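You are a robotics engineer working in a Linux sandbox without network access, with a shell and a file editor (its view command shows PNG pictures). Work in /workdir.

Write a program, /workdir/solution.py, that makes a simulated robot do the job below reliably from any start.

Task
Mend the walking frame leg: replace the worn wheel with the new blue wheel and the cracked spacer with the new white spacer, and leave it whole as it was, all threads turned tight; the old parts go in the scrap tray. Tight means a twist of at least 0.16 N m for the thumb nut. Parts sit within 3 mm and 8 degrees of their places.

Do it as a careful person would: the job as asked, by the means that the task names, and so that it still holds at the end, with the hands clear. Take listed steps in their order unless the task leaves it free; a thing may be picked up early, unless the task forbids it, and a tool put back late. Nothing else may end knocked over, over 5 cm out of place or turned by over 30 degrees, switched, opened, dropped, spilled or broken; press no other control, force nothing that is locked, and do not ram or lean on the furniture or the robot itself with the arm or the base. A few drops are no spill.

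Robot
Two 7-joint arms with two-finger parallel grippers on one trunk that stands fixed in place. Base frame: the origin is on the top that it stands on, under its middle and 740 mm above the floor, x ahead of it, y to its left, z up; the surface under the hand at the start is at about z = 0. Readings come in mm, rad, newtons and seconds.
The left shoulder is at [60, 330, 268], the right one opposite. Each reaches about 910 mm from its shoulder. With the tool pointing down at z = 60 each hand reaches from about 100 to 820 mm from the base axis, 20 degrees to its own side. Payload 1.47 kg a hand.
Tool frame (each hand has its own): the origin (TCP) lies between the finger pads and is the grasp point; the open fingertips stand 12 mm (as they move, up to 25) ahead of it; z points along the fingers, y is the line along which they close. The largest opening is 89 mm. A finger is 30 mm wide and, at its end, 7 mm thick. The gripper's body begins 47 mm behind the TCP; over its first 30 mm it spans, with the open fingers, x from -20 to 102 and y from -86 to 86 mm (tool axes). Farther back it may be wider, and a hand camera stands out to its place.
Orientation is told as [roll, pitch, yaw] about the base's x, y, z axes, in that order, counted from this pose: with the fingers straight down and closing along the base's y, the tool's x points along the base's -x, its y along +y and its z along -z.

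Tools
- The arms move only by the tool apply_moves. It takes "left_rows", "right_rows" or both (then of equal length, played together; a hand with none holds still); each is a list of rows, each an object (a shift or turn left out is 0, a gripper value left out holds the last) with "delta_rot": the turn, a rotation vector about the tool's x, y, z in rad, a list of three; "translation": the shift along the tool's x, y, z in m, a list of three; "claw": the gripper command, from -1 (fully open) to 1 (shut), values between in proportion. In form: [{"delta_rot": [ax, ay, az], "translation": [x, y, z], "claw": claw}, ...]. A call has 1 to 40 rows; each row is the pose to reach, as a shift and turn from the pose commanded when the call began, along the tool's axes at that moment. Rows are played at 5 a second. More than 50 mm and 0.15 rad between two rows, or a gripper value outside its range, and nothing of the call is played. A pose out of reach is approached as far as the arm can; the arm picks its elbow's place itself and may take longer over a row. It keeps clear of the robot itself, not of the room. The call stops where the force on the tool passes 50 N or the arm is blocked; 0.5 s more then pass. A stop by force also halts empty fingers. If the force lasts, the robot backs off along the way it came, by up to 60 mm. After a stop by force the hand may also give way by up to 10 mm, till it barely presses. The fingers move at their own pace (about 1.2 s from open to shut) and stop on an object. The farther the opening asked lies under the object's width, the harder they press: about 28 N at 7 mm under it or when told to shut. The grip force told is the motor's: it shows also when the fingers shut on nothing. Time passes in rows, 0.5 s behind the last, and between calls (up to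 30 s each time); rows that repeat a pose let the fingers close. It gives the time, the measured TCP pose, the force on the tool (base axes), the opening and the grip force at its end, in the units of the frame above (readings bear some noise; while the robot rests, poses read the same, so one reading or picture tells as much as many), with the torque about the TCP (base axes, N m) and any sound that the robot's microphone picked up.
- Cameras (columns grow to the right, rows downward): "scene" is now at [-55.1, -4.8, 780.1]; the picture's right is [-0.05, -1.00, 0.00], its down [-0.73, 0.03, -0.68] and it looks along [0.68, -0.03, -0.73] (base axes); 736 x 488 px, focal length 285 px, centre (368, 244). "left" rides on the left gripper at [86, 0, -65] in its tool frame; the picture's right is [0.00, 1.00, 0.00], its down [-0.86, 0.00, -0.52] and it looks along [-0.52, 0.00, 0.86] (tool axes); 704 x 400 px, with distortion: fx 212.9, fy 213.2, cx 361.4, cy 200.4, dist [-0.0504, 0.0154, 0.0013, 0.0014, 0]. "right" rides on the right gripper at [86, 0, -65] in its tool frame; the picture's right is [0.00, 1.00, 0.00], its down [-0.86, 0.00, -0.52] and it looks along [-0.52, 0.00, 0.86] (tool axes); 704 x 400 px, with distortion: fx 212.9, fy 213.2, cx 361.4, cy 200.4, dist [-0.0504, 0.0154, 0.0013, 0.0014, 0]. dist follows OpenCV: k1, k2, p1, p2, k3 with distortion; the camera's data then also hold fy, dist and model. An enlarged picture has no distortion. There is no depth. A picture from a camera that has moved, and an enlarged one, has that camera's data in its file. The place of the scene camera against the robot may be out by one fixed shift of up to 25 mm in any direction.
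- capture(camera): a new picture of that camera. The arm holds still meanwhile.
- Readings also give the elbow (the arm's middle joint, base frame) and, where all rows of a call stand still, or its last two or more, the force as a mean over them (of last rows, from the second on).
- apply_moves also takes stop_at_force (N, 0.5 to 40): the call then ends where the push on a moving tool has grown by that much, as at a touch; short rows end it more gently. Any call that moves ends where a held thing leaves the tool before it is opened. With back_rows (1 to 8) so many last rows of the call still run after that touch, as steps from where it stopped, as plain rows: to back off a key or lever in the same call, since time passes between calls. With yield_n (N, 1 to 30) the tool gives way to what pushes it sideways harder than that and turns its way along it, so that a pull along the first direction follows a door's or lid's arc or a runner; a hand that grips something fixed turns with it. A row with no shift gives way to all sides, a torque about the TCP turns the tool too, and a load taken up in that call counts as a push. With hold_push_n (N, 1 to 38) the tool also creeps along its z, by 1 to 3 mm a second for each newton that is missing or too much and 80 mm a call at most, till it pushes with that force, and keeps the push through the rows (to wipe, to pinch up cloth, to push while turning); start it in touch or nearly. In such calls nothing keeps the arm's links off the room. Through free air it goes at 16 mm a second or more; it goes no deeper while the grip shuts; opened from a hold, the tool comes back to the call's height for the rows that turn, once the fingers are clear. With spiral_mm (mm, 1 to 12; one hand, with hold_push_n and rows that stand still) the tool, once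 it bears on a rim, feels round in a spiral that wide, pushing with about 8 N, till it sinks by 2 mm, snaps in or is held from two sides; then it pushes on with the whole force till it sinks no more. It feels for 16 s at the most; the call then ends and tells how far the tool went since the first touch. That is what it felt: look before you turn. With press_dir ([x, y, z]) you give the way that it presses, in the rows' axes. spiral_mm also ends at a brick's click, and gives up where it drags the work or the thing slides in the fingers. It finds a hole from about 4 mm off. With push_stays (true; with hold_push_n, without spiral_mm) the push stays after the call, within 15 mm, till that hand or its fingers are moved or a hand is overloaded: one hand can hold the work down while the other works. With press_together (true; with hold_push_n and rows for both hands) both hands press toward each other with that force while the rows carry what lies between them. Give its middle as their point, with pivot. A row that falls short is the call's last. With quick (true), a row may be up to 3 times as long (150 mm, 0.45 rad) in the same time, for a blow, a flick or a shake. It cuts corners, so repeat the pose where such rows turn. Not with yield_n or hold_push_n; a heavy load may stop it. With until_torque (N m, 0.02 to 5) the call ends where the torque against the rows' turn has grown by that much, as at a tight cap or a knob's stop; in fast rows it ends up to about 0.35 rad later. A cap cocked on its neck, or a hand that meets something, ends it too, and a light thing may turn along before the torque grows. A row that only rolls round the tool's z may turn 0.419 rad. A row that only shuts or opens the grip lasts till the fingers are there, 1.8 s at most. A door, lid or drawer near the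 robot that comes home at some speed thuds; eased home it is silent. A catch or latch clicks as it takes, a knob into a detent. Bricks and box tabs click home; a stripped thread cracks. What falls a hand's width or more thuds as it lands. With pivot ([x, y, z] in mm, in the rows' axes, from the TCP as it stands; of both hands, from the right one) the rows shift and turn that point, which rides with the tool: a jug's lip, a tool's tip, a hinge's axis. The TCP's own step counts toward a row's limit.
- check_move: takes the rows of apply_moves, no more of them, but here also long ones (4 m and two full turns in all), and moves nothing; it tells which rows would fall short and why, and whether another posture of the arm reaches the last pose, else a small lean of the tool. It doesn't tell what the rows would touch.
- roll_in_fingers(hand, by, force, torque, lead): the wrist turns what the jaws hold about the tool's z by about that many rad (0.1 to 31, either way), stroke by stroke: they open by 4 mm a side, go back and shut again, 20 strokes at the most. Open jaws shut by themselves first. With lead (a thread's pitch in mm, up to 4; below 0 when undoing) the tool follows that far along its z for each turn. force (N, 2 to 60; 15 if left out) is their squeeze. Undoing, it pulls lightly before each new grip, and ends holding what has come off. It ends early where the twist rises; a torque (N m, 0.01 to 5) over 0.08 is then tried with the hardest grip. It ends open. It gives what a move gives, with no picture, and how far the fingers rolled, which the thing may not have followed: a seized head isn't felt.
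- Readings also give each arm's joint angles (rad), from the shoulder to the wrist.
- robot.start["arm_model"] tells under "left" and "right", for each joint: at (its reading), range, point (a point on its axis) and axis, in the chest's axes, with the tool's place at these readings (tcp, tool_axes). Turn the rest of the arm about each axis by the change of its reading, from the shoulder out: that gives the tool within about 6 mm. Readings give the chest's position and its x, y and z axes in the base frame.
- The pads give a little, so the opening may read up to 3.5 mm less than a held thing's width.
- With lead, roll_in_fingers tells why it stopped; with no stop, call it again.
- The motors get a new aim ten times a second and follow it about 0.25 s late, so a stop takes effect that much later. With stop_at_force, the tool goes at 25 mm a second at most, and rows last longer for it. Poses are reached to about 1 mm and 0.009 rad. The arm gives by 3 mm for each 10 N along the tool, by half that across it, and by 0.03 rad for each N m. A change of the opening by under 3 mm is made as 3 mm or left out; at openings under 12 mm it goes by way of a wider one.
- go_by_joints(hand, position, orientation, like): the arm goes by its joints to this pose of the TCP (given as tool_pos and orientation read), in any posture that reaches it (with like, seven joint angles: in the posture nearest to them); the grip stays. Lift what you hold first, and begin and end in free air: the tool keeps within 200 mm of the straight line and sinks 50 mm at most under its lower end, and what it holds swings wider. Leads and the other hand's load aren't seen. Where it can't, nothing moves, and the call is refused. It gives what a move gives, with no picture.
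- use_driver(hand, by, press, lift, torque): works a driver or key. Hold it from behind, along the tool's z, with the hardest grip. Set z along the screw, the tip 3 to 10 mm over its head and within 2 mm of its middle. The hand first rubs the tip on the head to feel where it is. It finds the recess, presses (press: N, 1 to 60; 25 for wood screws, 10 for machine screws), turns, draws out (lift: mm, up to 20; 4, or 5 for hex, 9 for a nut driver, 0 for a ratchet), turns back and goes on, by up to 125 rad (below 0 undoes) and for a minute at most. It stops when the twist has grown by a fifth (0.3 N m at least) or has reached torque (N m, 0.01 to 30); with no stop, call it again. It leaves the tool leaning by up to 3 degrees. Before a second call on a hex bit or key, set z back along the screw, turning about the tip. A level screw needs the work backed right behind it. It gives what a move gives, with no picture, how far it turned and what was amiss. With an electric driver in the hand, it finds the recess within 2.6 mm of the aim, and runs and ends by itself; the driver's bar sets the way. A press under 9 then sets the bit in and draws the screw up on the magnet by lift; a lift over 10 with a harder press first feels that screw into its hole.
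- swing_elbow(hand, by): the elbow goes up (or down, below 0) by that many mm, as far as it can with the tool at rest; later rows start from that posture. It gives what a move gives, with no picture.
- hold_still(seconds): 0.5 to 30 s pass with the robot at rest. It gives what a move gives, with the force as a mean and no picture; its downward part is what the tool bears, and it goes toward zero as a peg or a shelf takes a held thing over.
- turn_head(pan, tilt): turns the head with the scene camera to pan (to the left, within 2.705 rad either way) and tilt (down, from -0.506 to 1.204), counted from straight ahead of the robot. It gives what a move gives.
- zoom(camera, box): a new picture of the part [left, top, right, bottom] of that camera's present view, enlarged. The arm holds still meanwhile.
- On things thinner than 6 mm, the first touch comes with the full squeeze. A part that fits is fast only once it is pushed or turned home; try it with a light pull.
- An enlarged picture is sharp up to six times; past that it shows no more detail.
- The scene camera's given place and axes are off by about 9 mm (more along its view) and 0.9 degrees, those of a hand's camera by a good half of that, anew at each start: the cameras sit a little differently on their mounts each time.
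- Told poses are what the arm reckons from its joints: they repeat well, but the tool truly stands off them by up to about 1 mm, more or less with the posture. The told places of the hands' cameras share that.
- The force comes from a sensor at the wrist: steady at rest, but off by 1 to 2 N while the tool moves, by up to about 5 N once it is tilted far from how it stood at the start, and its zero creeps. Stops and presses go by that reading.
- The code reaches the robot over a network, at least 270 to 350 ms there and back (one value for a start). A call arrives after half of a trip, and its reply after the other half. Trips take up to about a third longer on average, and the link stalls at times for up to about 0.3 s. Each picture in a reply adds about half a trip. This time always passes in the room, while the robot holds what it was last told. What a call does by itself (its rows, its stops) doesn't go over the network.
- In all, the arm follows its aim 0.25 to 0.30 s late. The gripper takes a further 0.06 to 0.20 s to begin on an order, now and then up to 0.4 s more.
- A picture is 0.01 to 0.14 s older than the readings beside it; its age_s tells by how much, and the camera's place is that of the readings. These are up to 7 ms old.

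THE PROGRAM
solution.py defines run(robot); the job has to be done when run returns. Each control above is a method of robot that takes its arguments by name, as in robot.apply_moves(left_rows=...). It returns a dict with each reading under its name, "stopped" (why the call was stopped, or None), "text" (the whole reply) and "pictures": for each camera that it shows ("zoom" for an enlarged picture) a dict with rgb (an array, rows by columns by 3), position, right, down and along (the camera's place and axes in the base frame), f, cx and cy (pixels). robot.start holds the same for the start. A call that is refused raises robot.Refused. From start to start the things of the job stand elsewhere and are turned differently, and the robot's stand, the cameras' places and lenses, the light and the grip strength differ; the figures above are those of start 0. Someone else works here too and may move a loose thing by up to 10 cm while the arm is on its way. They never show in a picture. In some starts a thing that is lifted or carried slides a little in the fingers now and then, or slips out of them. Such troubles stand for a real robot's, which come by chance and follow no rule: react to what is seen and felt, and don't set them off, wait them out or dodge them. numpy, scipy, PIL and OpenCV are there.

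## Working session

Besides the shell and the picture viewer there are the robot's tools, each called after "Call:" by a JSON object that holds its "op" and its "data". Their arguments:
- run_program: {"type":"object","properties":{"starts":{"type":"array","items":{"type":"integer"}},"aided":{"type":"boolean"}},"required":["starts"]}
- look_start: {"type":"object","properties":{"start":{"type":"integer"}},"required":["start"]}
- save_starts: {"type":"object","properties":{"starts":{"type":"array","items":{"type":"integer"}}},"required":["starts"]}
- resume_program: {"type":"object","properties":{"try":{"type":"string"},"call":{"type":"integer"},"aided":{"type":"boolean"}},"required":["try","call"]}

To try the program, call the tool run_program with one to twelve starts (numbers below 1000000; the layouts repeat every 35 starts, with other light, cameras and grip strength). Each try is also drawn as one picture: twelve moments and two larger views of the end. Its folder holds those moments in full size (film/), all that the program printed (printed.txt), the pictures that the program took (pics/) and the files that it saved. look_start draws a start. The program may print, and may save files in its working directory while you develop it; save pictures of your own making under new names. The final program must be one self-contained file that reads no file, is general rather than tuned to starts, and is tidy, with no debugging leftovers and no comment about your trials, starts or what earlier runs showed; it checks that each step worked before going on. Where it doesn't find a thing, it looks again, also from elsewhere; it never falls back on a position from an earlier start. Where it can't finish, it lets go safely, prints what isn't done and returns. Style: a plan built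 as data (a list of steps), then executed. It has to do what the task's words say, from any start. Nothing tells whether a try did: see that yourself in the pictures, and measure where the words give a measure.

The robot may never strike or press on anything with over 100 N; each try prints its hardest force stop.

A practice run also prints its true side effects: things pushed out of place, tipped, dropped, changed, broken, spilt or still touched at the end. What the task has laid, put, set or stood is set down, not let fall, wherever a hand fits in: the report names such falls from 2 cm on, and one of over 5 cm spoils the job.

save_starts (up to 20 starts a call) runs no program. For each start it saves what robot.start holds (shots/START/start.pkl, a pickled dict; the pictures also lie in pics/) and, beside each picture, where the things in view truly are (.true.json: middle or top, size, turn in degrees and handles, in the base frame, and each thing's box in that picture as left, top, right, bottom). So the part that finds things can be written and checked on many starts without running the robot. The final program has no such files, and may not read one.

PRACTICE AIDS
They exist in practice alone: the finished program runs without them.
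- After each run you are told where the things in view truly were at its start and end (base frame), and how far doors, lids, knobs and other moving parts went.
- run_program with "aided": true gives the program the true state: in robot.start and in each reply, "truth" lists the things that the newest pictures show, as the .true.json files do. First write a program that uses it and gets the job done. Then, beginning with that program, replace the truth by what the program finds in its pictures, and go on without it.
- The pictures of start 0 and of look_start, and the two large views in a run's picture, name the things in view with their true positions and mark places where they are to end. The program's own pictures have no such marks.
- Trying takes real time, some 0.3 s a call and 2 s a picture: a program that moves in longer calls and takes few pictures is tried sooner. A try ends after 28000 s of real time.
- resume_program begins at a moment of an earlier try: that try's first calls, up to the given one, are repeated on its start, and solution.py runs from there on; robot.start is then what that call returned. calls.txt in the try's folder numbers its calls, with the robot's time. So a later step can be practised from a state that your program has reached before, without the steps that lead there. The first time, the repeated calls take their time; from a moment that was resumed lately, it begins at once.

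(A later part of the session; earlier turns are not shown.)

```bash
cd /workdir && cat src/d1_vision.py
```

```text
# ---------------------------------------------------------------- finding round parts by their edges

# Limits of warmth, greenness and brightness (see tones).
COLOURS = {
    "red": ((0.5, 2.5), (-1.0, -0.2), (0, 9)),
    "yellow": ((0.5, 2.0), (0.1, 0.6), (0, 9)),
    "blue": ((-2.0, -0.25), (-0.25, 0.1), (0, 9)),
    "black": ((-0.25, 0.5), (-0.15, 0.18), (0, 4.6)),
    "grey": ((-0.2, 0.55), (-0.15, 0.2), (0, 9)),
    "steel": ((-0.25, 0.55), (-0.15, 0.2), (3.6, 9)),
    "white": ((-0.2, 0.55), (-0.15, 0.2), (4.1, 9)),
}


def edge_image(picture, blur):
    """The structure tensor of the log colours: how much they step, and which way."""
    shade = cv2.GaussianBlur(np.log(picture.rgb.astype(np.float32) + 20), (0, 0), blur)
    down, across = np.gradient(shade * 2.5 * blur, axis=(0, 1))
    return np.stack([dot(across, across), dot(across, down), dot(down, down)], axis=-1).astype(np.float32)


def frames_toward(eye, bases, axes):
    """For each pose of a part: its frame with x toward the eye, and the eye's distance and height in it."""
    height = dot(eye - bases, axes)[:, None]
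    aside = eye - bases - height * axes
    toward = unit(aside + 1e-6)
    return np.stack([toward, np.cross(axes, toward), axes], axis=1), dot(aside, toward)[:, None], height


def edges_of(kind, out, height):
    """Points on the part's edges, their directions and whether the eye sees them, in the frame above."""
    corners = np.array([(kind.bore[0], 0), *kind.outline, (kind.bore[1], kind.height)], float)
    faces = unit(np.diff(corners, axis=0))
    points, ways, seen = [], [], []

    def add(r, z, angle, way, visible):
        angle = np.broadcast_to(angle, visible.shape)
        points.append(level(angle) * r + UP * z)
        ways.append(level(angle + np.pi / 2) if way is None else level(angle) * way[0] + UP * way[1])
        seen.append(visible)

    def facing(face, r, z, angle):
        return face[1] * (out * np.cos(angle) - r) - face[0] * (height - z) > 0

    for i, (r, z) in enumerate(corners):
        angle = np.linspace(0, 2 * np.pi, 16 if r > 7 else 8, endpoint=False) + 0.2
        if r > 0:
            beside = faces[max(i - 1, 0):i + 1]
            meet = np.any if beside[0, 0] * beside[-1, 1] >= beside[0, 1] * beside[-1, 0] else np.all
            add(r, z, angle, None, meet([facing(face, r, z, angle) for face in beside], axis=0))
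    for corner, step, face in zip(corners, np.diff(corners, axis=0), faces):
        count = int(round(step[1] / 5))
        for r, z in (corner + step * (i + 0.5) / count for i in range(count)):
            cosine = (r + face[0] / face[1] * (height - z)) / np.maximum(out, 1e-6)
            add(r, z, np.arccos(np.clip(cosine, -1, 1)) * [-1, 1], face, np.tile(abs(cosine) < 1, 2))
    return [np.concatenate(rows, axis=1) for rows in (points, ways, seen)]


def edge_scores(picture, edges, kind, bases, axes, unhidden=None):
    """From 0 to 1 for each pose: how well the picture's edges run along the part's."""
    frames, out, height = frames_toward(picture.eye, bases, axes)
    points, ways, seen = edges_of(kind, out, height)
    points, ways = bases[:, None] + points @ frames, ways @ frames
    pixels = picture.project(points)
    u, v = np.moveaxis(unit(picture.project(points + 0.2 * ways) - pixels), -1, 0)
    uu, uv, vv = np.moveaxis(sample(edges, pixels), -1, 0)
    along = np.maximum(uu * u * u + 2 * uv * u * v + vv * v * v, 0)
    across, along = np.sqrt(np.maximum(uu + vv - along, 0)), np.sqrt(along)
    if unhidden:
        seen = seen & unhidden(points)
    return np.sum(seen * (across - along) / (across + along + 0.08), axis=1) / (seen.sum(axis=1) + 1)


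def climb(picture, kind, pose_of, starts, steps, unhidden=None):
    """(score, values) of the best fit near the starts; pose_of turns rows of values into bases and axes."""
    values, steps = np.array(starts, float), np.array(steps, float)
    around = np.array(list(itertools.product(*[(0, -1, 1) if step else (0,) for step in steps])))
    scale = picture.scale_at(pose_of(values)[0][0])
    while True:
        edges = edge_image(picture, max(0.45 * steps[0] * scale, 0.3 * scale, 0.8))
        for _ in range(3):
            tried = values[:, None] + around * steps
            scores = edge_scores(picture, edges, kind, *pose_of(tried.reshape(-1, len(steps))), unhidden)
            scores = scores.reshape(len(values), -1)
            values = tried[np.arange(len(values)), scores.argmax(axis=1)]
        if steps[0] < 0.12:
            return scores.max(axis=1), values
        steps /= 2


def looks_like(picture, kind, base, axis):
    """Whether the body there (of a wheel, the hub) has the part's colour."""
    one = unit(np.cross(axis, [0.6, 0.8, 0.01]))
    ring = level(np.arange(12) * np.pi / 6) @ [one, np.cross(axis, one), axis] * 0.8 * kind.width / 2
    ends = [base + ring + axis * z for z in (kind.grip_from, kind.height - 1)]
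    inside = filled(picture, [picture.project(np.vstack(ends))])
    low, high = np.transpose(COLOURS[kind.colour])
    return inside.any() and all(abs(np.median(tones(picture.rgb[inside]), axis=0) - (low + high) / 2) < (high - low) / 2)


def resting_at(kind, z, upness):
    """The pose_of of a part on a level at height z; its values are its middle's x and y, and its bearing."""
    def pose_of(values):
        axes = level(values[:, 2]) * np.sqrt(1 - upness ** 2) + UP * upness
        return np.insert(values[:, :2], 2, z + kind.under_middle(upness), axis=1) - axes * kind.height / 2, axes
    return pose_of


def candidates(picture, kind, point, reach, upness=1):
    """(score, base, axis) of the best fits of a part that rests within reach of the point, at its height.

    upness is 1 for a part that stands, 0 for one that lies on its side and -1 for one upside down.
    """
    scale = picture.scale_at(point)
    step = max(1.7 / scale, 1.5, kind.radius / 20)
    span = np.arange(-reach, reach + 1, step)
    places = point[:2] + np.stack(np.meshgrid(span, span), axis=-1).reshape(-1, 2)
    pose_of, edges = resting_at(kind, point[2], upness), edge_image(picture, 0.5 * step * scale)
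    bearings = [0] if upness else np.arange(0, np.pi * (1 if kind.bore[1] else 2), np.pi / 8)
    scores = np.array([edge_scores(picture, edges, kind, *pose_of(np.insert(places, 2, bearing, axis=1)))
                       for bearing in bearings])
    best = scores.max(axis=0).reshape(len(span), -1)
    peaks = np.flatnonzero(best == cv2.dilate(best, np.ones((5, 5))))
    peaks = peaks[np.argsort(-best.flat[peaks])[:int(3 + reach / 15)]]
    starts = np.column_stack([places[peaks], np.take(bearings, scores[:, peaks].argmax(axis=0))])
    scores, values = climb(picture, kind, pose_of, starts, [step / 2, step / 2, 0 if upness else 0.2])
    return [fit for fit in zip(scores, *pose_of(values)) if looks_like(picture, kind, *fit[1:])]


def find_part(picture, world, part, point, reach):
    """(score, base, axis) of the fits of the part near the point, however it rests, where it could be seen."""
    kind, fits = part.kind, []
    for upness in (1,) if kind.radius > 30 else (1, 0) if kind.bore[1] else (1, 0, -1):
        for score, base, axis in candidates(picture, kind, point, reach, upness):
            top = base + axis * kind.height / 2 + UP * kind.under_middle(upness) * 0.8
            if not world.hides(part, top, picture.eye):
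                fits.append((score, base, axis))
    return fits


def slid(picture, kind, base, axis, ways, starts, steps, unhidden=None):
    """(score, base) of the best fit of a part that can only shift along these ways."""
    def pose_of(values):
        return base + values @ ways, np.tile(axis, (len(values), 1))
    scores, values = climb(picture, kind, pose_of, starts, steps, unhidden)
    base = base + values[scores.argmax()] @ ways
    return scores.max() * looks_like(picture, kind, base, axis), base


def sized_up(picture, kind, base, axis):
    """A fit in which the part's distance is free too; its size in the picture tells that."""
    ray = unit(base + axis * kind.height / 2 - picture.eye)
    side = unit(np.cross(ray, UP))
    return slid(picture, kind, base, axis, np.array([side, np.cross(ray, side), ray]), [[0, 0, 0]], [1, 1, 5])


def find_on_axle(picture, kind, axle):
    """(score, base) of the part's best fit at any height from its seat to the axle's tip."""
    ways = np.array([UP, unit(np.cross(axle - picture.eye, UP))])
    return slid(picture, kind, axle, UP, ways, [(z, 0) for z in np.arange(kind.seat, AXLE_TOP + 1, 3)], [1, 0.7])


def find_held(picture, arm):
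    """(score, offset) of the held part, which may have sunk a little between the pads."""
    hold, position, axes = arm.hold, arm.position, arm.axes

    def unhidden(points):
        _, y, z = np.moveaxis((points - position) @ axes, -1, 0)
        return (abs(y) < hold.gap / 2 - 1) | (abs(y) > hold.gap / 2 + 15) & (z > TIP_DEPTH)
    ways = np.array([downward(0.4), [0, 1, 0]]) @ axes.T
    score, base = slid(picture, hold.part.kind, arm.held_base, axes @ hold.axis, ways,
                       [(sunk, 0) for sunk in range(-4, 11, 2)], [0.7, 0.4], unhidden)
    return score, (base - position) @ axes * [1, 0, 1]


def solve_mount(sightings, part):
    """(camera's error, part's base, misfit) that best explain these (picture, base seen in it)."""
    middle = part.axis * part.kind.height / 2

    def errors(values):
        rows = [values[:6] / [4, 4, 4, 0.008, 0.008, 0.008]]
        for picture, base in sightings:
            camera = Picture(picture.data, values[:6])
            expected = (at_height(values[6:], part.base[2]) + middle - camera.eye) @ camera.axes
            seen = (base + middle - picture.eye) @ picture.axes
            distance = np.linalg.norm(seen)
            rows += [(unit(expected) * distance - seen) / 0.3, [(np.linalg.norm(expected) / distance - 1) / 0.015]]
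        return np.concatenate(rows)
    start = [0, 0, 0, 0, 0, 0, *sightings[0][1][:2]]
    fit = least_squares(errors, start, loss="soft_l1", x_scale=[1, 1, 1, 0.002, 0.002, 0.002, 1, 1])
    return fit.x[:6], at_height(fit.x[6:], part.base[2]), fit.cost
```

```bash
cd /workdir && cat src/d2_scene.py src/e_arm.py
```

```text
# ---------------------------------------------------------------- finding the big things by their colours

WORK_AREA = np.array([[x, y, 0] for x in range(450, 800, 20) for y in range(-450, 450, 20)], float)


def blobs(mask, least):
    """The pixels of each connected patch that has at least so many, the largest first."""
    _, labels, stats, _ = cv2.connectedComponentsWithStats(mask.astype(np.uint8))
    sizes = stats[:, cv2.CC_STAT_AREA]
    return [np.argwhere(labels == i)[:, ::-1] for i in np.argsort(-sizes) if i > 0 and sizes[i] >= least]


def box_corners(along, across, height):
    return np.array(list(itertools.product(along, across, (0, height))), float)


def fit_outline(picture, worth, bodies, starts, steps):
    """(x, y, angle) at which the convex bodies cover the pixels of most worth, and their mean worth."""
    def covered(place):
        axes = Rotation.from_euler("z", place[2]).as_matrix()
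        return worth[filled(picture, [picture.project(body @ axes.T + at_height(place, 0)) for body in bodies])]

    def gain(place):
        return covered(place).sum()
    best, steps = max(np.array(starts, float), key=gain), np.diag(steps)
    for halvings in np.repeat(range(6), 5):
        best = max([best, *(best + steps / 2 ** halvings), *(best - steps / 2 ** halvings)], key=gain)
    return best, gain(best) / max(len(covered(best)), 1)


def find_tray(picture):
    """(middle, angle) of the green tray, or None.  Things may hide parts of it, but bare bench can't."""
    warm, green, bright = np.moveaxis(tones(cv2.GaussianBlur(picture.rgb, (0, 0), 0.8)), -1, 0)
    green, bare = green > 0.27, (warm < 0.1) & (green < 0.15) & (bright > 4.2)
    for patch in blobs(green, 300)[:1]:
        middle = picture.on_level(patch.mean(axis=0), TRAY_WALL / 2)
        starts = [(*middle[:2], angle) for angle in np.arange(0, np.pi, 0.2)]
        body = box_corners(*np.outer(TRAY_HALF, (-1, 1)), TRAY_WALL)
        place, worth = fit_outline(picture, 1.0 * green - bare - 0.05, [body], starts, [16, 16, 0.1])
        if worth > 0.2:
            return at_height(place, 0), place[2]
    return None


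class Survey:
    """A picture of the whole bench, sorted by colour."""

    def __init__(self, picture):
        self.picture = picture
        tone = tones(cv2.GaussianBlur(picture.rgb, (0, 0), 0.8))
        tone -= np.median(sample(tone, picture.project(WORK_AREA)[None])[0], axis=0)
        warm, green, bright = np.moveaxis(tone, -1, 0)
        self.bare = (abs(warm) < 0.17) & (abs(green) < 0.07) & (abs(bright + 0.1) < 0.7)
        bench = filled(picture, blobs(self.bare, 1)[:1])
        self.red = bench & (warm > 0.7) & (green < -0.25)
        self.wood = bench & (warm > 0.9) & (green > -0.25)
        self.cream = bench & (warm > 0.17) & (warm < 0.8) & (abs(green) < 0.12) & (bright > -0.7)

    def axle(self):
        """The axle is under the red cap that has a wheel below it."""
        wheel, cap = KINDS["worn wheel"], KINDS["end cap"]
        spots = [self.picture.on_level(blob.mean(axis=0), cap.seat + cap.height / 2) for blob in blobs(self.red, 12)]
        if spots:
            scores, _ = climb(self.picture, wheel, resting_at(wheel, wheel.seat, 1), spots, [3, 3, 0])
            if scores.max() > 0.2:
                return at_height(spots[scores.argmax()], 0)
        raise Trouble("the leg is not in sight")

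    def leg_angle(self, axle):
        bodies = [box_corners((start, end), (-half, half), height) for start, end, half, height in LEG_BLOCKS[:2]]
        starts = [(*axle[:2], angle) for angle in np.arange(-np.pi, np.pi, 0.1)]
        return fit_outline(self.picture, self.wood - 0.3 * self.bare, bodies, starts, [0, 0, 0.05])[0][2]

    def leaflet(self):
        foot, top, heel = ([(u, v, z) for v in (-LEAFLET_HALF, LEAFLET_HALF)] for u, z in LEAFLET_SIDE)
        starts = list(itertools.product(range(200, 600, 40), range(-400, 401, 50), (-0.3, 0, 0.3)))
        place, worth = fit_outline(self.picture, 1.0 * self.cream - self.bare, np.array([foot + top, foot + heel]),
                                   starts, [20, 20, 0.15])
        if worth < 0.6:
            raise Trouble("the leaflet does not stand on its foot")
        return at_height(place, 0), Rotation.from_euler("z", place[2]).as_matrix()

    def bare_spots(self, axle):
        """Points round the axle, and how far the bench is bare all round each."""
        step = 5
        points = axle + np.stack(np.meshgrid(range(-400, 401, step), range(-600, 601, step), 0), axis=-1)[:, :, 0]
        bare = sample(cv2.medianBlur(self.bare.astype(np.uint8), 5), self.picture.project(points))
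        room = step * cv2.distanceTransform(np.pad(bare, 1), cv2.DIST_L2, 5)[1:-1, 1:-1]
        return points[::5, ::5].reshape(-1, 3), room[::5, ::5].ravel()

    def tell(self, world):
        world.leg_angle, world.leaflet = self.leg_angle(world.axle), self.leaflet()
        world.tray, world.bare_spots = find_tray(self.picture), self.bare_spots(world.axle)
        if world.tray is None:
            raise Trouble("the scrap tray is not in sight")


# ---------------------------------------------------------------- moving one arm

FINGERS_DOWN = np.diag([-1.0, 1.0, -1.0])
WIDEST = 89.0
ROW_STEP, ROW_TURN = 24.0, 0.135
PARKING = np.array([250.0, 560.0, 400.0])


@dataclass
class Hold:
    """A part in the fingers: the middle of its underside and its axis, in the tool frame."""
    part: Part
    offset: np.ndarray
    axis: np.ndarray
    gap: float


class Arm(Camera):
    """An arm, with the camera on its hand."""

    def __init__(self, robot, side):
        super().__init__(robot, side)
        self.side, self.reach = side, REACH[side]
        self.reply = robot.start
        self.hold = None
        self.calibrated = False
        parking = PARKING * [1, self.reach.sign, 1]
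        self.parking = np.array([*parking, self.reach.outward(parking), 0])
        self.first_frame = self.position, self.axes

    def read(self, name):
        return np.array(self.reply[f"{self.side}_{name}"], float)

    @property
    def position(self):
        return self.read("tool_pos")

    @property
    def axes(self):
        return Rotation.from_euler("xyz", self.read("orientation")).as_matrix() @ FINGERS_DOWN

    @property
    def gap(self):
        return float(self.read("finger_gap"))

    @property
    def pose(self):
        """The measured pose; the last joint tells which way round the hand is turned."""
        x, y, z = self.axes.T
        heading = np.arctan2(y[1], y[0]) + np.pi / 2
        about = self.reach.outward(self.position) + self.reach.sign * self.read("joint angles")[6]
        heading += 2 * np.pi * np.round((about - heading) / (2 * np.pi))
        return np.array([*self.position, heading, np.arctan2(-x[2], -z[2])])

    @property
    def elbow_astray(self):
        """Whether the elbow has drifted from where the planned ways expect it."""
        _, shoulder_lean, arm_roll = self.read("joint angles")[:3]
        off = np.linalg.norm(self.read("elbow") - self.reach.posture(self.pose[None])[3][0])
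        return off > 100 or (abs(arm_roll) > 0.8 and shoulder_lean < 0.4)

    @property
    def load(self):
        return self.hold and load_balls(self.hold.part.kind, self.hold.offset, self.hold.axis)

    @property
    def held_base(self):
        return self.position + self.axes @ self.hold.offset

    @property
    def held_middle(self):
        return self.held_base + self.axes @ self.hold.axis * self.hold.part.kind.height / 2

    @property
    def held_lowest(self):
        return self.held_middle[2] - self.hold.part.kind.under_middle((self.axes @ self.hold.axis)[2])

    @property
    def lost_hold(self):
        return self.hold is not None and abs(self.gap - self.hold.gap) > 4

    def heard(self, sound):
        return any(sound in line for line in self.reply["text"].splitlines() if line.startswith("heard"))

    def do(self, control, **arguments):
        """Calls a control and tells why it was stopped, if it was."""
        self.reply = getattr(self.robot, control)(**arguments)
        return self.reply["stopped"]

    def play(self, rows, **options):
        return self.do("apply_moves", **{f"{self.side}_rows": rows}, **options)

    def shift_row(self, shift):
        return {"translation": (shift @ self.axes / 1000).tolist()}

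    def follow(self, way, step=ROW_STEP, opening=None, **options):
        """Goes through the way points, resting for a row at each corner."""
        way = [self.pose, *way]
        legs = [between(pair, step, ROW_TURN) for pair in zip(way, way[1:])]
        poses = np.concatenate([np.vstack([leg, leg[-1:]]) for leg in legs])[:-1]
        while len(poses):
            count = min(40, np.sum(np.cumprod(abs(poses[:, 3] - poses[0, 3]) < 2.5)))
            rows = [{**self.shift_row(pose[:3] - self.position),
                     "delta_rot": Rotation.from_matrix(self.axes.T @ tool_axes(pose)).as_rotvec().tolist(),
                     **({} if opening is None else {"claw": 1 - 2 * opening / WIDEST})} for pose in poses[:count]]
            if stopped := self.play(rows, **options):
                return stopped
            poses = poses[count:]
        return None

    def settle(self, pose):
        """Goes to a pose close by and takes out what is left of the error."""
        for _ in range(2):
            error = abs(self.pose - pose)
            if (error[:3].max() < 0.7 and error[3:].max() < 0.008) or self.follow([pose], step=12):
                return

    def feel_down(self, by, force, step=2.0):
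        """Sinks straight down; tells whether something was touched."""
        return bool(self.follow([raised(self.pose, -by)], step=step, stop_at_force=force))

    def rise(self, to, step=8.0):
        pose = self.pose
        if to > pose[2] + 1:
            self.follow([raised(pose, to - pose[2])], step=step)

    def open_to(self, gap):
        self.play([{"claw": float(np.clip(1 - 2 * gap / WIDEST, -1, 1))}])

    def press_down(self, force, **options):
        return self.play([{}] * 3, hold_push_n=force, press_dir=(-UP @ self.axes).tolist(), **options)

    def strain(self, way, most, done):
        """Pulls (way 1) or pushes (way -1) ever harder, giving way sideways, up to most N; tells if done()."""
        zero, start, aim = self.read("ft_force"), self.position, np.zeros(3)
        force, finished = np.zeros(3), False
        while not finished and -way * force[2] < most and abs(aim[2]) < 45:
            shift = np.array([*(0.25 * force[:2]), 2.5 * way])
            stopped = self.play([self.shift_row(shift / 2), self.shift_row(shift)])
            aim = self.position - start if stopped else aim + shift
            force = self.read("ft_force") - zero
            finished = done()
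            if stopped:
                break
        self.play([{}] * 2)
        if np.linalg.norm(self.read("ft_force") - zero) > 3:
            back = self.position - start - aim
            self.play([self.shift_row(back * share) for share in (0.33, 0.67, 1.0)])
        return finished

    def unfold(self, pose):
        """Goes by the joints to a pose in free air, into the posture with the elbow up."""
        outward = self.reach.outward(pose)
        like = [-self.reach.sign * outward, 0.3, 0, 1.5, 0, 1.2, self.reach.sign * (pose[3] - outward)]
        orientation = Rotation.from_matrix(tool_axes(pose) @ FINGERS_DOWN).as_euler("xyz")
        if self.do("go_by_joints", hand=self.side, position=pose[:3].tolist(),
                   orientation=orientation.tolist(), like=[float(q) for q in like]):
            raise Trouble(f"the {self.side} arm was stopped on its way")

    def high_over(self, point):
        """An easy pose, above all things, in the direction of the point."""
        outward = self.reach.outward(point)
        return np.array([*at_height(self.reach.shoulder + 490 * level(outward), 370), outward, 0])

    @property
    def view(self):
        position, axes = self.first_frame
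        turn, first = self.axes @ axes.T, self.view_data
        return Picture({**first, "position": self.position + turn @ (first["position"] - position),
                        **{name: turn @ first[name] for name in ("right", "down", "along")}}, self.mount)
```

```bash
cd /workdir && cat src/f_job.py
```

```text
# ---------------------------------------------------------------- the job

TRIES = 8
NUT_TWIST = 0.25            # N m, with a margin over what counts as tight
CLEAR_FIT, FAIR_FIT, FAINT_FIT = 0.52, 0.42, 0.3        # edge scores


class Job:
    def __init__(self, robot):
        self.robot = robot
        self.world = World()
        self.head = Camera(robot, "scene")
        self.arms = {side: Arm(robot, side) for side in REACH}
        self.active = None          # the arm that is out over the bench
        self.refuted = []           # (name, point) of sightings that a close look did not bear out

    # ---- getting about

    def call_out(self, side, toward):
        """Makes this arm the one that works, with the other one parked."""
        arm = self.arms[side]
        if self.active is not arm:
            self.park()
            self.active = arm
            arm.unfold(arm.high_over(toward))
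        if not arm.calibrated:
            self.calibrate(arm)
        return arm

    def arm_for(self, point):
        """The working arm, or else the one that is nearer to the point."""
        nearer = min(REACH, key=lambda side: np.linalg.norm(point - REACH[side].shoulder))
        return self.call_out(self.active.side if self.active else nearer, point)

    def park(self):
        if arm := self.active:
            self.go(arm, arm.high_over(arm.position))
            arm.unfold(arm.parking)
            self.active = None

    def travel(self, arm, goal, opening=None):
        if arm.elbow_astray:
            high = arm.high_over(arm.position)
            self.go(arm, high)
            arm.unfold(high)
        self.go(arm, goal, opening)

    def go(self, arm, goal, opening=None):
        gap = max(arm.gap, opening or 0)
        way = arm.reach.route(arm.pose, goal, self.world.solids(), gap, arm.load)
        stopped = arm.follow(way[1:], opening=opening)
        self.check_hold(arm)
        if stopped or np.linalg.norm(arm.position - goal[:3]) > 5:
            raise Trouble("the arm did not get through")

    @staticmethod
    def check_hold(arm):
        if arm.lost_hold:
            raise Trouble(f"the {arm.hold.part.name} slipped out of the fingers")

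    # ---- looking

    def look_round(self):
        """Finds the leg, the leaflet and the tray; the hand camera's sight of the cap corrects the scene camera."""
        self.park()
        for arm in self.arms.values():
            arm.rise(PARKING[2] + 20, step=ROW_STEP)
            arm.unfold(arm.parking)
        self.robot.turn_head(pan=0.0, tilt=0.95)
        self.head.view_data, self.head.mount = self.robot.capture(camera="scene")["pictures"]["scene"], np.zeros(6)
        scene = self.head.picture(np.array([500.0, 0.0, 0.0]), 440)
        survey, cap = Survey(scene), self.world.parts["end cap"]
        self.world.set_axle(survey.axle())
        survey.tell(self.world)
        ray = unit(cap.middle - scene.eye)
        self.arm_for(cap.base)
        shift = cap.middle - scene.eye
        self.head.mount[:3] = (shift - ray * (shift @ ray)) @ scene.axes
        Survey(Picture(scene.data, self.head.mount)).tell(self.world)

    def calibration_views(self, arm, part):
        """Reachable poses of the upright hand, relative to the part, from which to see it all round."""
        outward, views = arm.reach.outward(part.base), []
        for turn, height in ((0, 157), (1.3, 157), (1.3, 72), (0, 72), (-1.3, 72), (-1.3, 157)):
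            tried = np.array([[*(UP * height - level(outward) * back), outward + turn, 0] for back in (0, 35, 70)])
            margins = arm.reach.margins(tried + [*part.base, 0, 0], self.world.solids(), WIDEST)
            views.extend(tried[np.min(margins, axis=0) > 5][:1])
        return views

    def calibrate(self, arm):
        """Finds the hand camera's error from pictures of a standing part, and with it that part's place."""
        parts = [part for part in self.world.parts.values() if part.base is not None and part.upright
                 and (part.name == "end cap" or part.place in ("bench", "tray"))]
        for part in sorted(parts, key=lambda part: -len(self.calibration_views(arm, part)))[:3]:
            sightings = []
            for view in self.calibration_views(arm, part):
                self.travel(arm, view + [*part.base, 0, 0], WIDEST)
                reach = 20 if sightings else 70
                picture = arm.picture(part.middle, part.kind.radius + reach + 15)
                score, base, _ = max(candidates(picture, part.kind, part.base, reach), default=(0, None, None),
                                     key=lambda fit: fit[0])
                if score > FAIR_FIT:
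                    part.base = base
                    sightings.append((picture, sized_up(picture, part.kind, base, UP)[1]))
            if len(sightings) >= 4:
                mount, part.base, misfit = solve_mount(sightings, part)
                if misfit < 15:
                    arm.mount, arm.calibrated = mount, True
                    if part.place == "axle":
                        self.world.set_axle(part.base)
                    return
        raise Trouble(f"the {arm.side} camera could not be calibrated")

    def outlooks(self, near):
        """Brings a camera to one place after another that overlooks the point, and yields it."""
        arm = self.arm_for(near)
        for turn in (2.1, -2.1, 0):
            self.travel(arm, arm.high_over(near) + [0, 0, -30, turn, 0], WIDEST)
            yield arm
        self.park()
        yield self.head

    def look_at_tray(self):
        middle = self.world.tray[0]
        corners = middle + box_corners((-150, 150), (-150, 150), TRAY_WALL)
        for camera in self.outlooks(middle):
            if camera.view.shows(camera.view.project(corners)).all():
                if tray := find_tray(camera.picture(middle, 260)):
                    self.world.tray = tray
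                    return
        raise Trouble("the scrap tray is not in sight")

    def note(self, part, base, axis):
        """Takes down where a loose part was seen."""
        part.base, part.axis = base, axis
        lowest = part.middle[2] - part.kind.under_middle(axis[2])
        part.place = "perch" if lowest > 9 else "tray" if self.world.in_tray(part.middle) else "bench"

    def spot(self, camera, part, point, reach):
        """(score, base, axis) of the best fit of the part within reach of the point."""
        picture = camera.picture(point + UP * part.kind.height / 2, 1.3 * reach + 0.6 * part.kind.radius)
        fits = [fit for fit in find_part(picture, self.world, part, point, reach)
                if not any(name == part.name and np.linalg.norm(fit[1] - at) < 12 for name, at in self.refuted)]
        return max(fits, default=(0, None, None), key=lambda fit: fit[0])

    def search(self, part):
        """Looks for the part from one place after another; tells whether it was found."""
        world = self.world
        near = world.axle if part.lost_at is None else part.lost_at
        for camera in self.outlooks(near):
            if part.lost_at is not None and self.seen_on_axle(camera, part, FAIR_FIT):
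                return True
            best = (FAIR_FIT, None, None)
            for point, reach in world.patches(near, perches=part.lost_at is not None):
                if best[0] < CLEAR_FIT and camera.faces(point):
                    best = max(best, self.spot(camera, part, point, reach), key=lambda fit: fit[0])
            if best[1] is not None:
                self.note(part, *best[1:])
                return True
        return False

    def seen_on_axle(self, camera, part, least):
        middle = self.world.axle + UP * (part.kind.seat + AXLE_TOP + part.kind.height) / 2
        if not camera.faces(middle):
            return False
        picture = camera.picture(middle, max(middle[2] - part.kind.seat, part.kind.radius) + 20)
        score, base = find_on_axle(picture, part.kind, self.world.axle)
        if score > least:
            part.place, part.base, part.axis = "axle", at_height(self.world.axle, base[2]), UP.copy()
        return score > least

    def look_closely(self, arm, part):
        """Finds the loose part exactly, looking on while it moves; it counts as lost if it is not seen."""
        for _ in range(5):
            before = part.middle
            floor = before[2] - part.kind.under_middle(part.axis[2])
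            if part.place != "perch":
                floor = self.world.floor_under(before)
            for reach in (20, 80):
                picture = arm.picture(before, part.kind.radius + reach + 15)
                fits = find_part(picture, self.world, part, at_height(before, floor), reach)
                score, base, axis = max(fits, default=(0, None, None), key=lambda fit: fit[0])
                if score > FAIR_FIT:
                    break
            else:
                self.refuted.append((part.name, part.base))
                return part.lose(before)
            _, measured = sized_up(picture, part.kind, base, axis)
            self.note(part, measured if part.place == "perch" or measured[2] > base[2] + 7 else base, axis)
            if np.linalg.norm(part.middle - before) < 3:
                return

    # ---- taking

    def take(self, arm, part, pose):
        kind, planned, axis = part.kind, part.middle, part.axis
        lift = lift_from(part.place, part.base)
        self.travel(arm, raised(pose, lift), kind.width + OPEN_BY)
        if part.place != "axle":
            self.look_closely(arm, part)
            if part.base is None or np.linalg.norm(part.middle - planned) > 12 or abs(part.axis @ axis) < 0.985:
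                raise Trouble(f"the {part.name} is not as it was")
            pose = pose + [*(part.middle - planned), 0, 0]
        self.grip(arm, part, pose, lift)
        if part.fast:
            {"end cap": self.pull_off, "thumb nut": self.screw_off}[part.name](arm)
            part.fast = False
        part.place = "hand"
        arm.rise(pose[2] + lift, step=5)
        self.check_hold(arm)

    @staticmethod
    def grip(arm, part, pose, lift):
        """Sinks from lift above the pose and shuts the fingers on the part."""
        kind = part.kind
        clear = raised(pose, min(2 * kind.under_middle(part.axis[2]) - kind.grip_from + 5, lift))
        if (arm.follow([raised(pose, lift), clear], step=8, stop_at_force=5)
                or arm.follow([pose], step=3, stop_at_force=5)):
            raise Trouble(f"the fingers met something over the {part.name}")
        arm.settle(pose)
        arm.open_to(0)
        if not -4 < arm.gap - kind.width < 2:
            raise Trouble(f"the fingers missed the {part.name}")
        offset, axis = (part.base - arm.position) @ arm.axes * [1, 0, 1], unit(part.axis @ arm.axes * [1, 0, 1])
        arm.hold = Hold(part, offset, axis, arm.gap)

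    @staticmethod
    def pull_off(arm):
        start = arm.position[2]
        if not arm.strain(1, 42, lambda: arm.heard("pop") or arm.position[2] > start + 7):
            raise Trouble("the end cap does not come off")

    @staticmethod
    def screw_off(arm):
        for _ in range(6):
            stopped = arm.do("roll_in_fingers", hand=arm.side, by=-20, lead=-THREAD_PITCH, force=30)
            if stopped and "come off" in stopped:
                return
        raise Trouble("the thumb nut does not come off")

    # ---- leaving

    def let_go(self, arm, place):
        part, middle = arm.hold.part, arm.held_middle
        height = min(arm.held_base[2], AXLE_TOP - 4) if place == "axle" else self.world.floor_under(middle)
        part.place, part.axis = place, UP.copy()
        part.base = at_height(self.world.axle if place == "axle" else middle, height)
        arm.hold = None
        arm.open_to(part.kind.width + OPEN_BY)
        arm.rise(arm.position[2] + lift_from(place, part.base))

    def set_down(self, arm, put, spot, place):
        part = arm.hold.part
        axes = tool_axes(put)
        middle = axes @ (arm.hold.offset + arm.hold.axis * part.kind.height / 2)
        above = spot + UP * (part.kind.under_middle((axes @ arm.hold.axis)[2]) + HOVER)
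        self.travel(arm, np.array([*(above - middle), *put[3:]]))
        touched = arm.feel_down(HOVER - 12, 3, step=5) or arm.feel_down(22, 3)
        self.check_hold(arm)
        if not touched or arm.held_lowest > spot[2] + 14:
            raise Trouble(f"the {part.name} found no footing")
        self.let_go(arm, place)
        self.look_closely(arm, part)

    def thread_on(self, arm, put):
        hold = arm.hold
        part = hold.part

        def over_axle(z):
            return pose_for(at_height(self.world.axle, z), hold.offset, put[3], put[4])
        self.travel(arm, over_axle(AXLE_TOP + 22))
        score, offset = find_held(arm.picture(arm.held_middle, 40), arm)
        if score > FAINT_FIT:
            hold.offset = offset
        arm.settle(over_axle(AXLE_TOP + 7))
        rest = THREAD_START if part.name == "thumb nut" else part.kind.seat
        arm.feel_down(AXLE_TOP + 7 - max(rest - 2, AXLE_TOP - 14), 4, step=1.2)
        if arm.held_base[2] > AXLE_TOP - 5:
            arm.press_down(8, spiral_mm=4)
        for _ in range(5):
            self.check_hold(arm)
            if arm.held_base[2] < rest + 5:
                break
            arm.feel_down(arm.held_base[2] - rest + 4, 6, step=3)
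        else:
            raise Trouble(f"the {part.name} does not go down the axle")
        arm.press_down(6)
        if part.name == "end cap":
            part.fast = arm.strain(-1, 38, lambda: arm.heard("snap"))
        self.check_hold(arm)
        self.let_go(arm, "axle")
        self.check_seat(arm, part, rest + 3)

    def check_seat(self, arm, part, highest):
        """Looks at the part on the axle, if need be from other sides."""
        above = arm.pose
        for turn in (0, 0.6, -0.6):
            view = pose_for(self.world.axle + UP * (AXLE_TOP + 22), grip_offset(part.kind, 0), above[3] + turn, 0)
            if turn and min(arm.reach.margins(view[None], self.world.solids(), WIDEST))[0] > 0:
                self.travel(arm, view, WIDEST)
            if self.seen_on_axle(arm, part, FAINT_FIT):
                if part.base[2] > highest:
                    raise Trouble(f"the {part.name} does not sit right down")
                return
        part.lose(self.world.axle)
        raise Trouble(f"the {part.name} is not on the axle")

    # ---- the steps of the plan

    def side_costs(self):
        return {side: 0 if self.arms[side] is self.active else 40 for side in REACH}

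    def find(self, name):
        part = self.world.parts[name]
        if part.base is None and not self.search(part):
            self.refuted.clear()
            raise Trouble(f"the {name} is nowhere to be seen")

    def bring(self, name, place):
        """Carries the part to the place, by way of the bench where it needs another hand or grip."""
        part = self.world.parts[name]
        for _ in range(6):
            self.find(name)
            if part.place == place:
                return
            if place == "tray":
                self.look_at_tray()
            move = (choose_transfer(self.world, part, place, self.side_costs()) if part.upright
                    else choose_righting(self.world, part, self.side_costs()))
            arm = self.call_out(move.side, part.base)
            self.take(arm, part, move.take)
            if move.place == "axle":
                self.thread_on(arm, move.put)
            else:
                self.set_down(arm, move.put, move.spot, move.place)
        raise Trouble(f"the {name} does not get to the {place}")

    def hand_over_axle(self, part, opening):
        """Brings a hand over the part on the axle; gives the arm, its pose at the part, and the height above it."""
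        options = {side: found[0] + cost for side, cost in self.side_costs().items()
                   if (found := station(self.world, side, part, "axle", part.base, 0.0))}
        if not options:
            raise Trouble(f"no hand reaches the {part.name}")
        arm = self.call_out(min(options, key=options.get), part.base)
        pose = station(self.world, arm.side, part, "axle", part.base, 0.0, arm.pose[3])[1]
        lift = lift_from("axle", part.base)
        self.travel(arm, raised(pose, lift), opening)
        return arm, pose, lift

    def tighten_nut(self):
        nut = self.world.parts["thumb nut"]
        self.bring(nut.name, "axle")
        arm, pose, lift = self.hand_over_axle(nut, nut.kind.width + OPEN_BY)
        self.grip(arm, nut, pose, lift)
        arm.press_down(6)
        arm.hold, nut.fast, stopped = None, True, None
        for _ in range(5):
            stopped = stopped or arm.do("roll_in_fingers", hand=arm.side, by=31, lead=THREAD_PITCH, force=30,
                                        torque=NUT_TWIST)
        arm.open_to(nut.kind.width + OPEN_BY)
        arm.rise(pose[2] + lift)
        self.check_seat(arm, nut, nut.kind.seat + 3)
        if "rose to the torque" not in (stopped or ""):
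            raise Trouble("the thumb nut is not tight")

    def press_cap(self):
        """Presses on the cap's top with the shut fingers unless it has snapped home already."""
        cap = self.world.parts["end cap"]
        self.bring(cap.name, "axle")
        if not cap.fast:
            arm, pose, lift = self.hand_over_axle(cap, 0)
            arm.feel_down(lift, 4)
            cap.fast = arm.strain(-1, 38, lambda: arm.heard("snap"))
            arm.rise(pose[2] + lift)
            arm.open_to(cap.kind.width + OPEN_BY)
            self.check_seat(arm, cap, cap.kind.seat + 1.5)

    def recover(self):
        """Gets the working hand empty and into free air."""
        arm = self.active
        if arm is None:
            return
        if arm.hold and arm.hold.part.place == "hand" and not arm.lost_hold:
            self.rise_clear(arm)
            self.put_aside(arm)
        if arm.hold and arm.hold.part.place == "hand":
            arm.hold.part.lose(arm.position)
        opening = arm.hold.part.kind.width + OPEN_BY if arm.hold else arm.gap
        arm.hold = None
        arm.open_to(max(opening, 40))
        self.rise_clear(arm)

    def rise_clear(self, arm):
        at_axle = np.linalg.norm((arm.position - self.world.axle)[:2]) < 50
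        arm.rise(AXLE_TOP + 55 if at_axle else min(arm.position[2] + 30, 110), step=5)

    def put_aside(self, arm):
        """Sets down what the hand holds: on a free spot if there is a way to one, else right where it is."""
        part = arm.hold.part
        try:
            self.check_hold(arm)
            if put := best_put(self.world, arm.side, part, "bench", arm.pose[4], arm.pose[3]):
                self.set_down(arm, put[1], put[2], "bench")
        except (Trouble, self.robot.Refused) as trouble:
            print(f"  {trouble}")
        if arm.hold and not arm.lost_hold:
            arm.feel_down(arm.held_lowest + 10, 3, step=4)


PLAN = [
    ("look over the bench", Job.look_round, ()),
    ("find the blue wheel", Job.find, ("blue wheel",)),
    ("find the white spacer", Job.find, ("white spacer",)),
    ("pull off the end cap", Job.bring, ("end cap", "bench")),
    ("unscrew the thumb nut", Job.bring, ("thumb nut", "bench")),
    ("lift off the steel collar", Job.bring, ("steel collar", "bench")),
    ("put the worn wheel in the scrap tray", Job.bring, ("worn wheel", "tray")),
    ("put the cracked spacer in the scrap tray", Job.bring, ("cracked spacer", "tray")),
    ("fit the white spacer", Job.bring, ("white spacer", "axle")),
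    ("fit the blue wheel", Job.bring, ("blue wheel", "axle")),
    ("refit the steel collar", Job.bring, ("steel collar", "axle")),
    ("screw the thumb nut on tight", Job.tighten_nut, ()),
    ("press the end cap on", Job.press_cap, ()),
    ("take the hands clear", Job.park, ()),
]


def attempt(job, action, arguments=()):
    """Tells whether the action went through, and prints why if not."""
    try:
        action(job, *arguments)
        return True
    except (Trouble, job.robot.Refused) as trouble:
        print(f"  {trouble}")
        return False


def run(robot):
    job = Job(robot)
    for number, (words, action, arguments) in enumerate(PLAN):
        for _ in range(TRIES):
            if attempt(job, action, arguments):
                print("done:", words)
                break
            attempt(job, Job.recover)
        else:
            attempt(job, Job.park)
            print("not done:", "; ".join(step[0] for step in PLAN[number:]))
            return
```

```bash
cd /workdir && cat dev/log.py dev/vlog.py dev/data.py build.py; ls runs | tail -12
```

```text
# ======== dev hooks: logging
import pickle, time as _time
np.set_printoptions(precision=2, suppress=True, linewidth=200)
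LOG = []
STATE = {}
_print = print
def _say(*a):
    with open('log.txt', 'a') as f: _print('   ', *a, file=f)
def print(*a):
    _say('>>', *a)
    if not a[0].startswith('done'): _print(*a, flush=True)
_do = Arm.do
_KNOWN = ('time', 'left_', 'right_', 'chest', 'head pan', 'left joints allow', 'right joints allow', 'truth')
def _logged_do(self, control, **arguments):
    import sys
    stopped = _do(self, control, **arguments)
    STATE['n'] = STATE.get('n', 0) + 1
    f = sys._getframe(1); names = []
    while f and len(names) < 3:
        if f.f_code.co_name not in ('play', 'follow'): names.append(f.f_code.co_name)
        f = f.f_back
    extra = [l[:110] for l in self.reply['text'].split('\n') if not l.startswith(_KNOWN)]
    q = self.read('joint angles')
    _say(f"#{STATE['n']} t{self.reply['time']:.0f} {self.side[0]} {'<'.join(names[:2])}", self.pose, 'F', self.read('ft_force'), 'Mz', self.read('moment')[2], 'gap', self.gap, 'q237', q[[1, 2, 6]], 'el', int(np.linalg.norm(self.read('elbow') - self.reach.posture(self.pose[None])[3][0])), *extra)
    return stopped
Arm.do = _logged_do
class _Robot:
    def __init__(s, robot):
        s.r = robot; s.Refused = robot.Refused; s.start = dict(robot.start)
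        if 'left' not in (s.start.get('pictures') or {}) or 'scene' not in s.start['pictures']:
            s.start['pictures'] = {c: robot.capture(camera=c)['pictures'][c] for c in ('left', 'right', 'scene')}
    def __getattr__(s, name):
        fn = getattr(s.r, name)
        if name == 'turn_head': STATE['n'] = STATE.get('n', 0) + 1
        if name not in ('zoom', 'capture'): return fn
        def call(**kw):
            import sys
            r = fn(**kw); STATE['n'] = STATE.get('n', 0) + 1
            data = next(iter(r['pictures'].values()))
            data['truth'] = {t['name']: t for t in r.get('truth', [])}
            f = sys._getframe(1); names = []
            while f and len(names) < 4: names.append(f.f_code.co_name); f = f.f_back
            job = STATE['job']; arm = job.arms.get(kw['camera'])
            e = dict(n=STATE['n'], cam=kw['camera'], why=names, truth=data['truth'], parts={k: (p.place, p.base, p.axis) for k, p in job.world.parts.items()})
            fl = sys._getframe(2).f_locals
            if 'part' in fl: e['part'] = fl['part'].name
            elif 'hold' in fl: e['part'] = fl['hold'].part.name
            if arm: e.update(position=arm.position, axes=arm.axes, gap=arm.gap, mount=arm.mount, hold=arm.hold and (arm.hold.part.name, arm.hold.offset, arm.hold.axis))
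            data['n'] = STATE['n']
            e['world'] = pickle.dumps({k: v for k, v in vars(job.world).items() if k not in ('parts', 'bare_spots')}); e['head'] = job.head.mount
            LOG.append(e); pickle.dump(LOG, open('log.pkl', 'wb'))
            return r
        return call
_init = Job.__init__
def _logged_init(self, robot):
    STATE['job'] = self; _init(self, robot)
Job.__init__ = _logged_init
_run = run
def run(robot):
    t0 = _time.time()
    try: _run(_Robot(robot))
    except SystemExit: pass
    print('real s', round(_time.time() - t0))


# ======== dev hooks: vision logging
def _tr(picture, name):
    t = picture.data.get('truth', {}).get(name)
    return t and ('true', t['centre'], 'tilt', t['tilt'])
def _wrap(name, show):
    fn = globals()[name]
    def w(*a, **k):
        r = fn(*a, **k); _say('   ', name, *show(r, *a)); return r
    globals()[name] = w
_nm = lambda kind: next(n for n, k in KINDS.items() if k is kind)
_wrap('find_part', lambda r, p, w, part, pt, reach: ('#%s' % p.data.get('n'), part.name, pt.round(), reach, [(round(float(s), 2), (b + a * part.kind.height / 2).round(1).tolist(), round(float(a[2]))) for s, b, a in sorted(r, key=lambda f: -f[0])[:2]], _tr(p, part.name)))
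_wrap('find_on_axle', lambda r, p, kind, axle: ('#%s' % p.data.get('n'), _nm(kind), round(r[0], 2), r[1], _tr(p, _nm(kind))))
_wrap('find_held', lambda r, p, arm: ('#%s' % p.data.get('n'), arm.hold.part.name, round(r[0], 2), r[1], 'was', arm.hold.offset, _tr(p, arm.hold.part.name)))
_wrap('solve_mount', lambda r, s, part: (part.name, len(s), r[0][:3], np.degrees(r[0][3:]), r[1], round(r[2], 1), _tr(s[0][0], part.name)))
_wrap('find_tray', lambda r, p: (r and (r[0], np.degrees(r[1])), p.data.get('truth', {}).get('scrap tray')))
_wrap('choose_transfer', lambda r, w, part, *a: (part.name, r))
_wrap('choose_righting', lambda r, w, part, *a: (part.name, r))
import glob,json,pickle,os,numpy as np
from PIL import Image, ImageDraw
exec(''.join(open(f).read() for f in sorted(glob.glob('/workdir/src/*.py'))))
np.set_printoptions(precision=2,suppress=True,linewidth=170)
def loadpic(f):
    p=json.load(open(f.replace('.png','.json'))); p={k:(np.array(v) if isinstance(v,list) else v) for k,v in p.items()}
    p['rgb']=np.array(Image.open(f).convert('RGB')); return p
def entries(d):
    L=pickle.load(open(d+'/log.pkl','rb')); F=sorted(f for f in glob.glob(d+'/pics/*.png') if not os.path.basename(f).startswith('000'))
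    F=F[len(F)-len(L):]
    for e,f in zip(L,F): e['file']=f; e['run']=d
    return L
def pic(e,mount=None): return Picture(loadpic(e['file']),np.zeros(6) if mount is None else mount)
def sheet(ims,cols,w=300,out='/workdir/m.png'):
    h=int(w*ims[0][0].shape[0]/ims[0][0].shape[1]); T=[]
    for im,t in ims:
        c=Image.fromarray(im).resize((w,h),Image.LANCZOS); ImageDraw.Draw(c).text((2,2),t,fill=(255,255,0)); T.append(np.array(c))
    while len(T)%cols: T.append(np.zeros_like(T[0]))
    Image.fromarray(np.vstack([np.hstack(T[i:i+cols]) for i in range(0,len(T),cols)])).save(out)
RUNS=sorted(glob.glob('/workdir/runs/02[01]_start*'))
def overlay(p,kind,base,axis=UP,reach=None,size=480):
    fr,out,h=frames_toward(p.eye,base[None],axis[None]); pts,ways,seen=edges_of(kind,out,h)
    px=p.project(base+pts[0]@fr[0])[seen[0]]; c=p.project(base+axis*kind.height/2); r=int((reach or kind.radius*1.6)*p.scale_at(base))
    im=Image.fromarray(p.rgb).transform((size,size),Image.EXTENT,(c[0]-r+.5,c[1]-r+.5,c[0]+r+.5,c[1]+r+.5),Image.BICUBIC); D=ImageDraw.Draw(im)
    for q in (px-c+r)*size/2/r: D.ellipse([q[0]-1.5,q[1]-1.5,q[0]+1.5,q[1]+1.5],fill=(0,255,0))
    return np.array(im)
SURVEY=sorted((d for d in glob.glob('/workdir/runs/02[234]_start*') if not d.endswith('start6')),key=lambda d:int(d.split('start')[1]))
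def alltruth(L):
    T={}
    for e in L: T.update(e['truth'])
    return T
import glob, sys
text = ''.join(open(f).read() for f in sorted(glob.glob('src/*.py')))
for hook in sys.argv[1:]: text += open(f'dev/{hook}.py').read()
open('solution.py', 'w').write(text)
compile(text, 'solution.py', 'exec'); print(len(text.splitlines()), 'lines')
024_start32
024_start33
024_start34
024_start63
025_start0
025_start1
025_start11
025_start13
025_start16
025_start2
025_start4
025_start8
```

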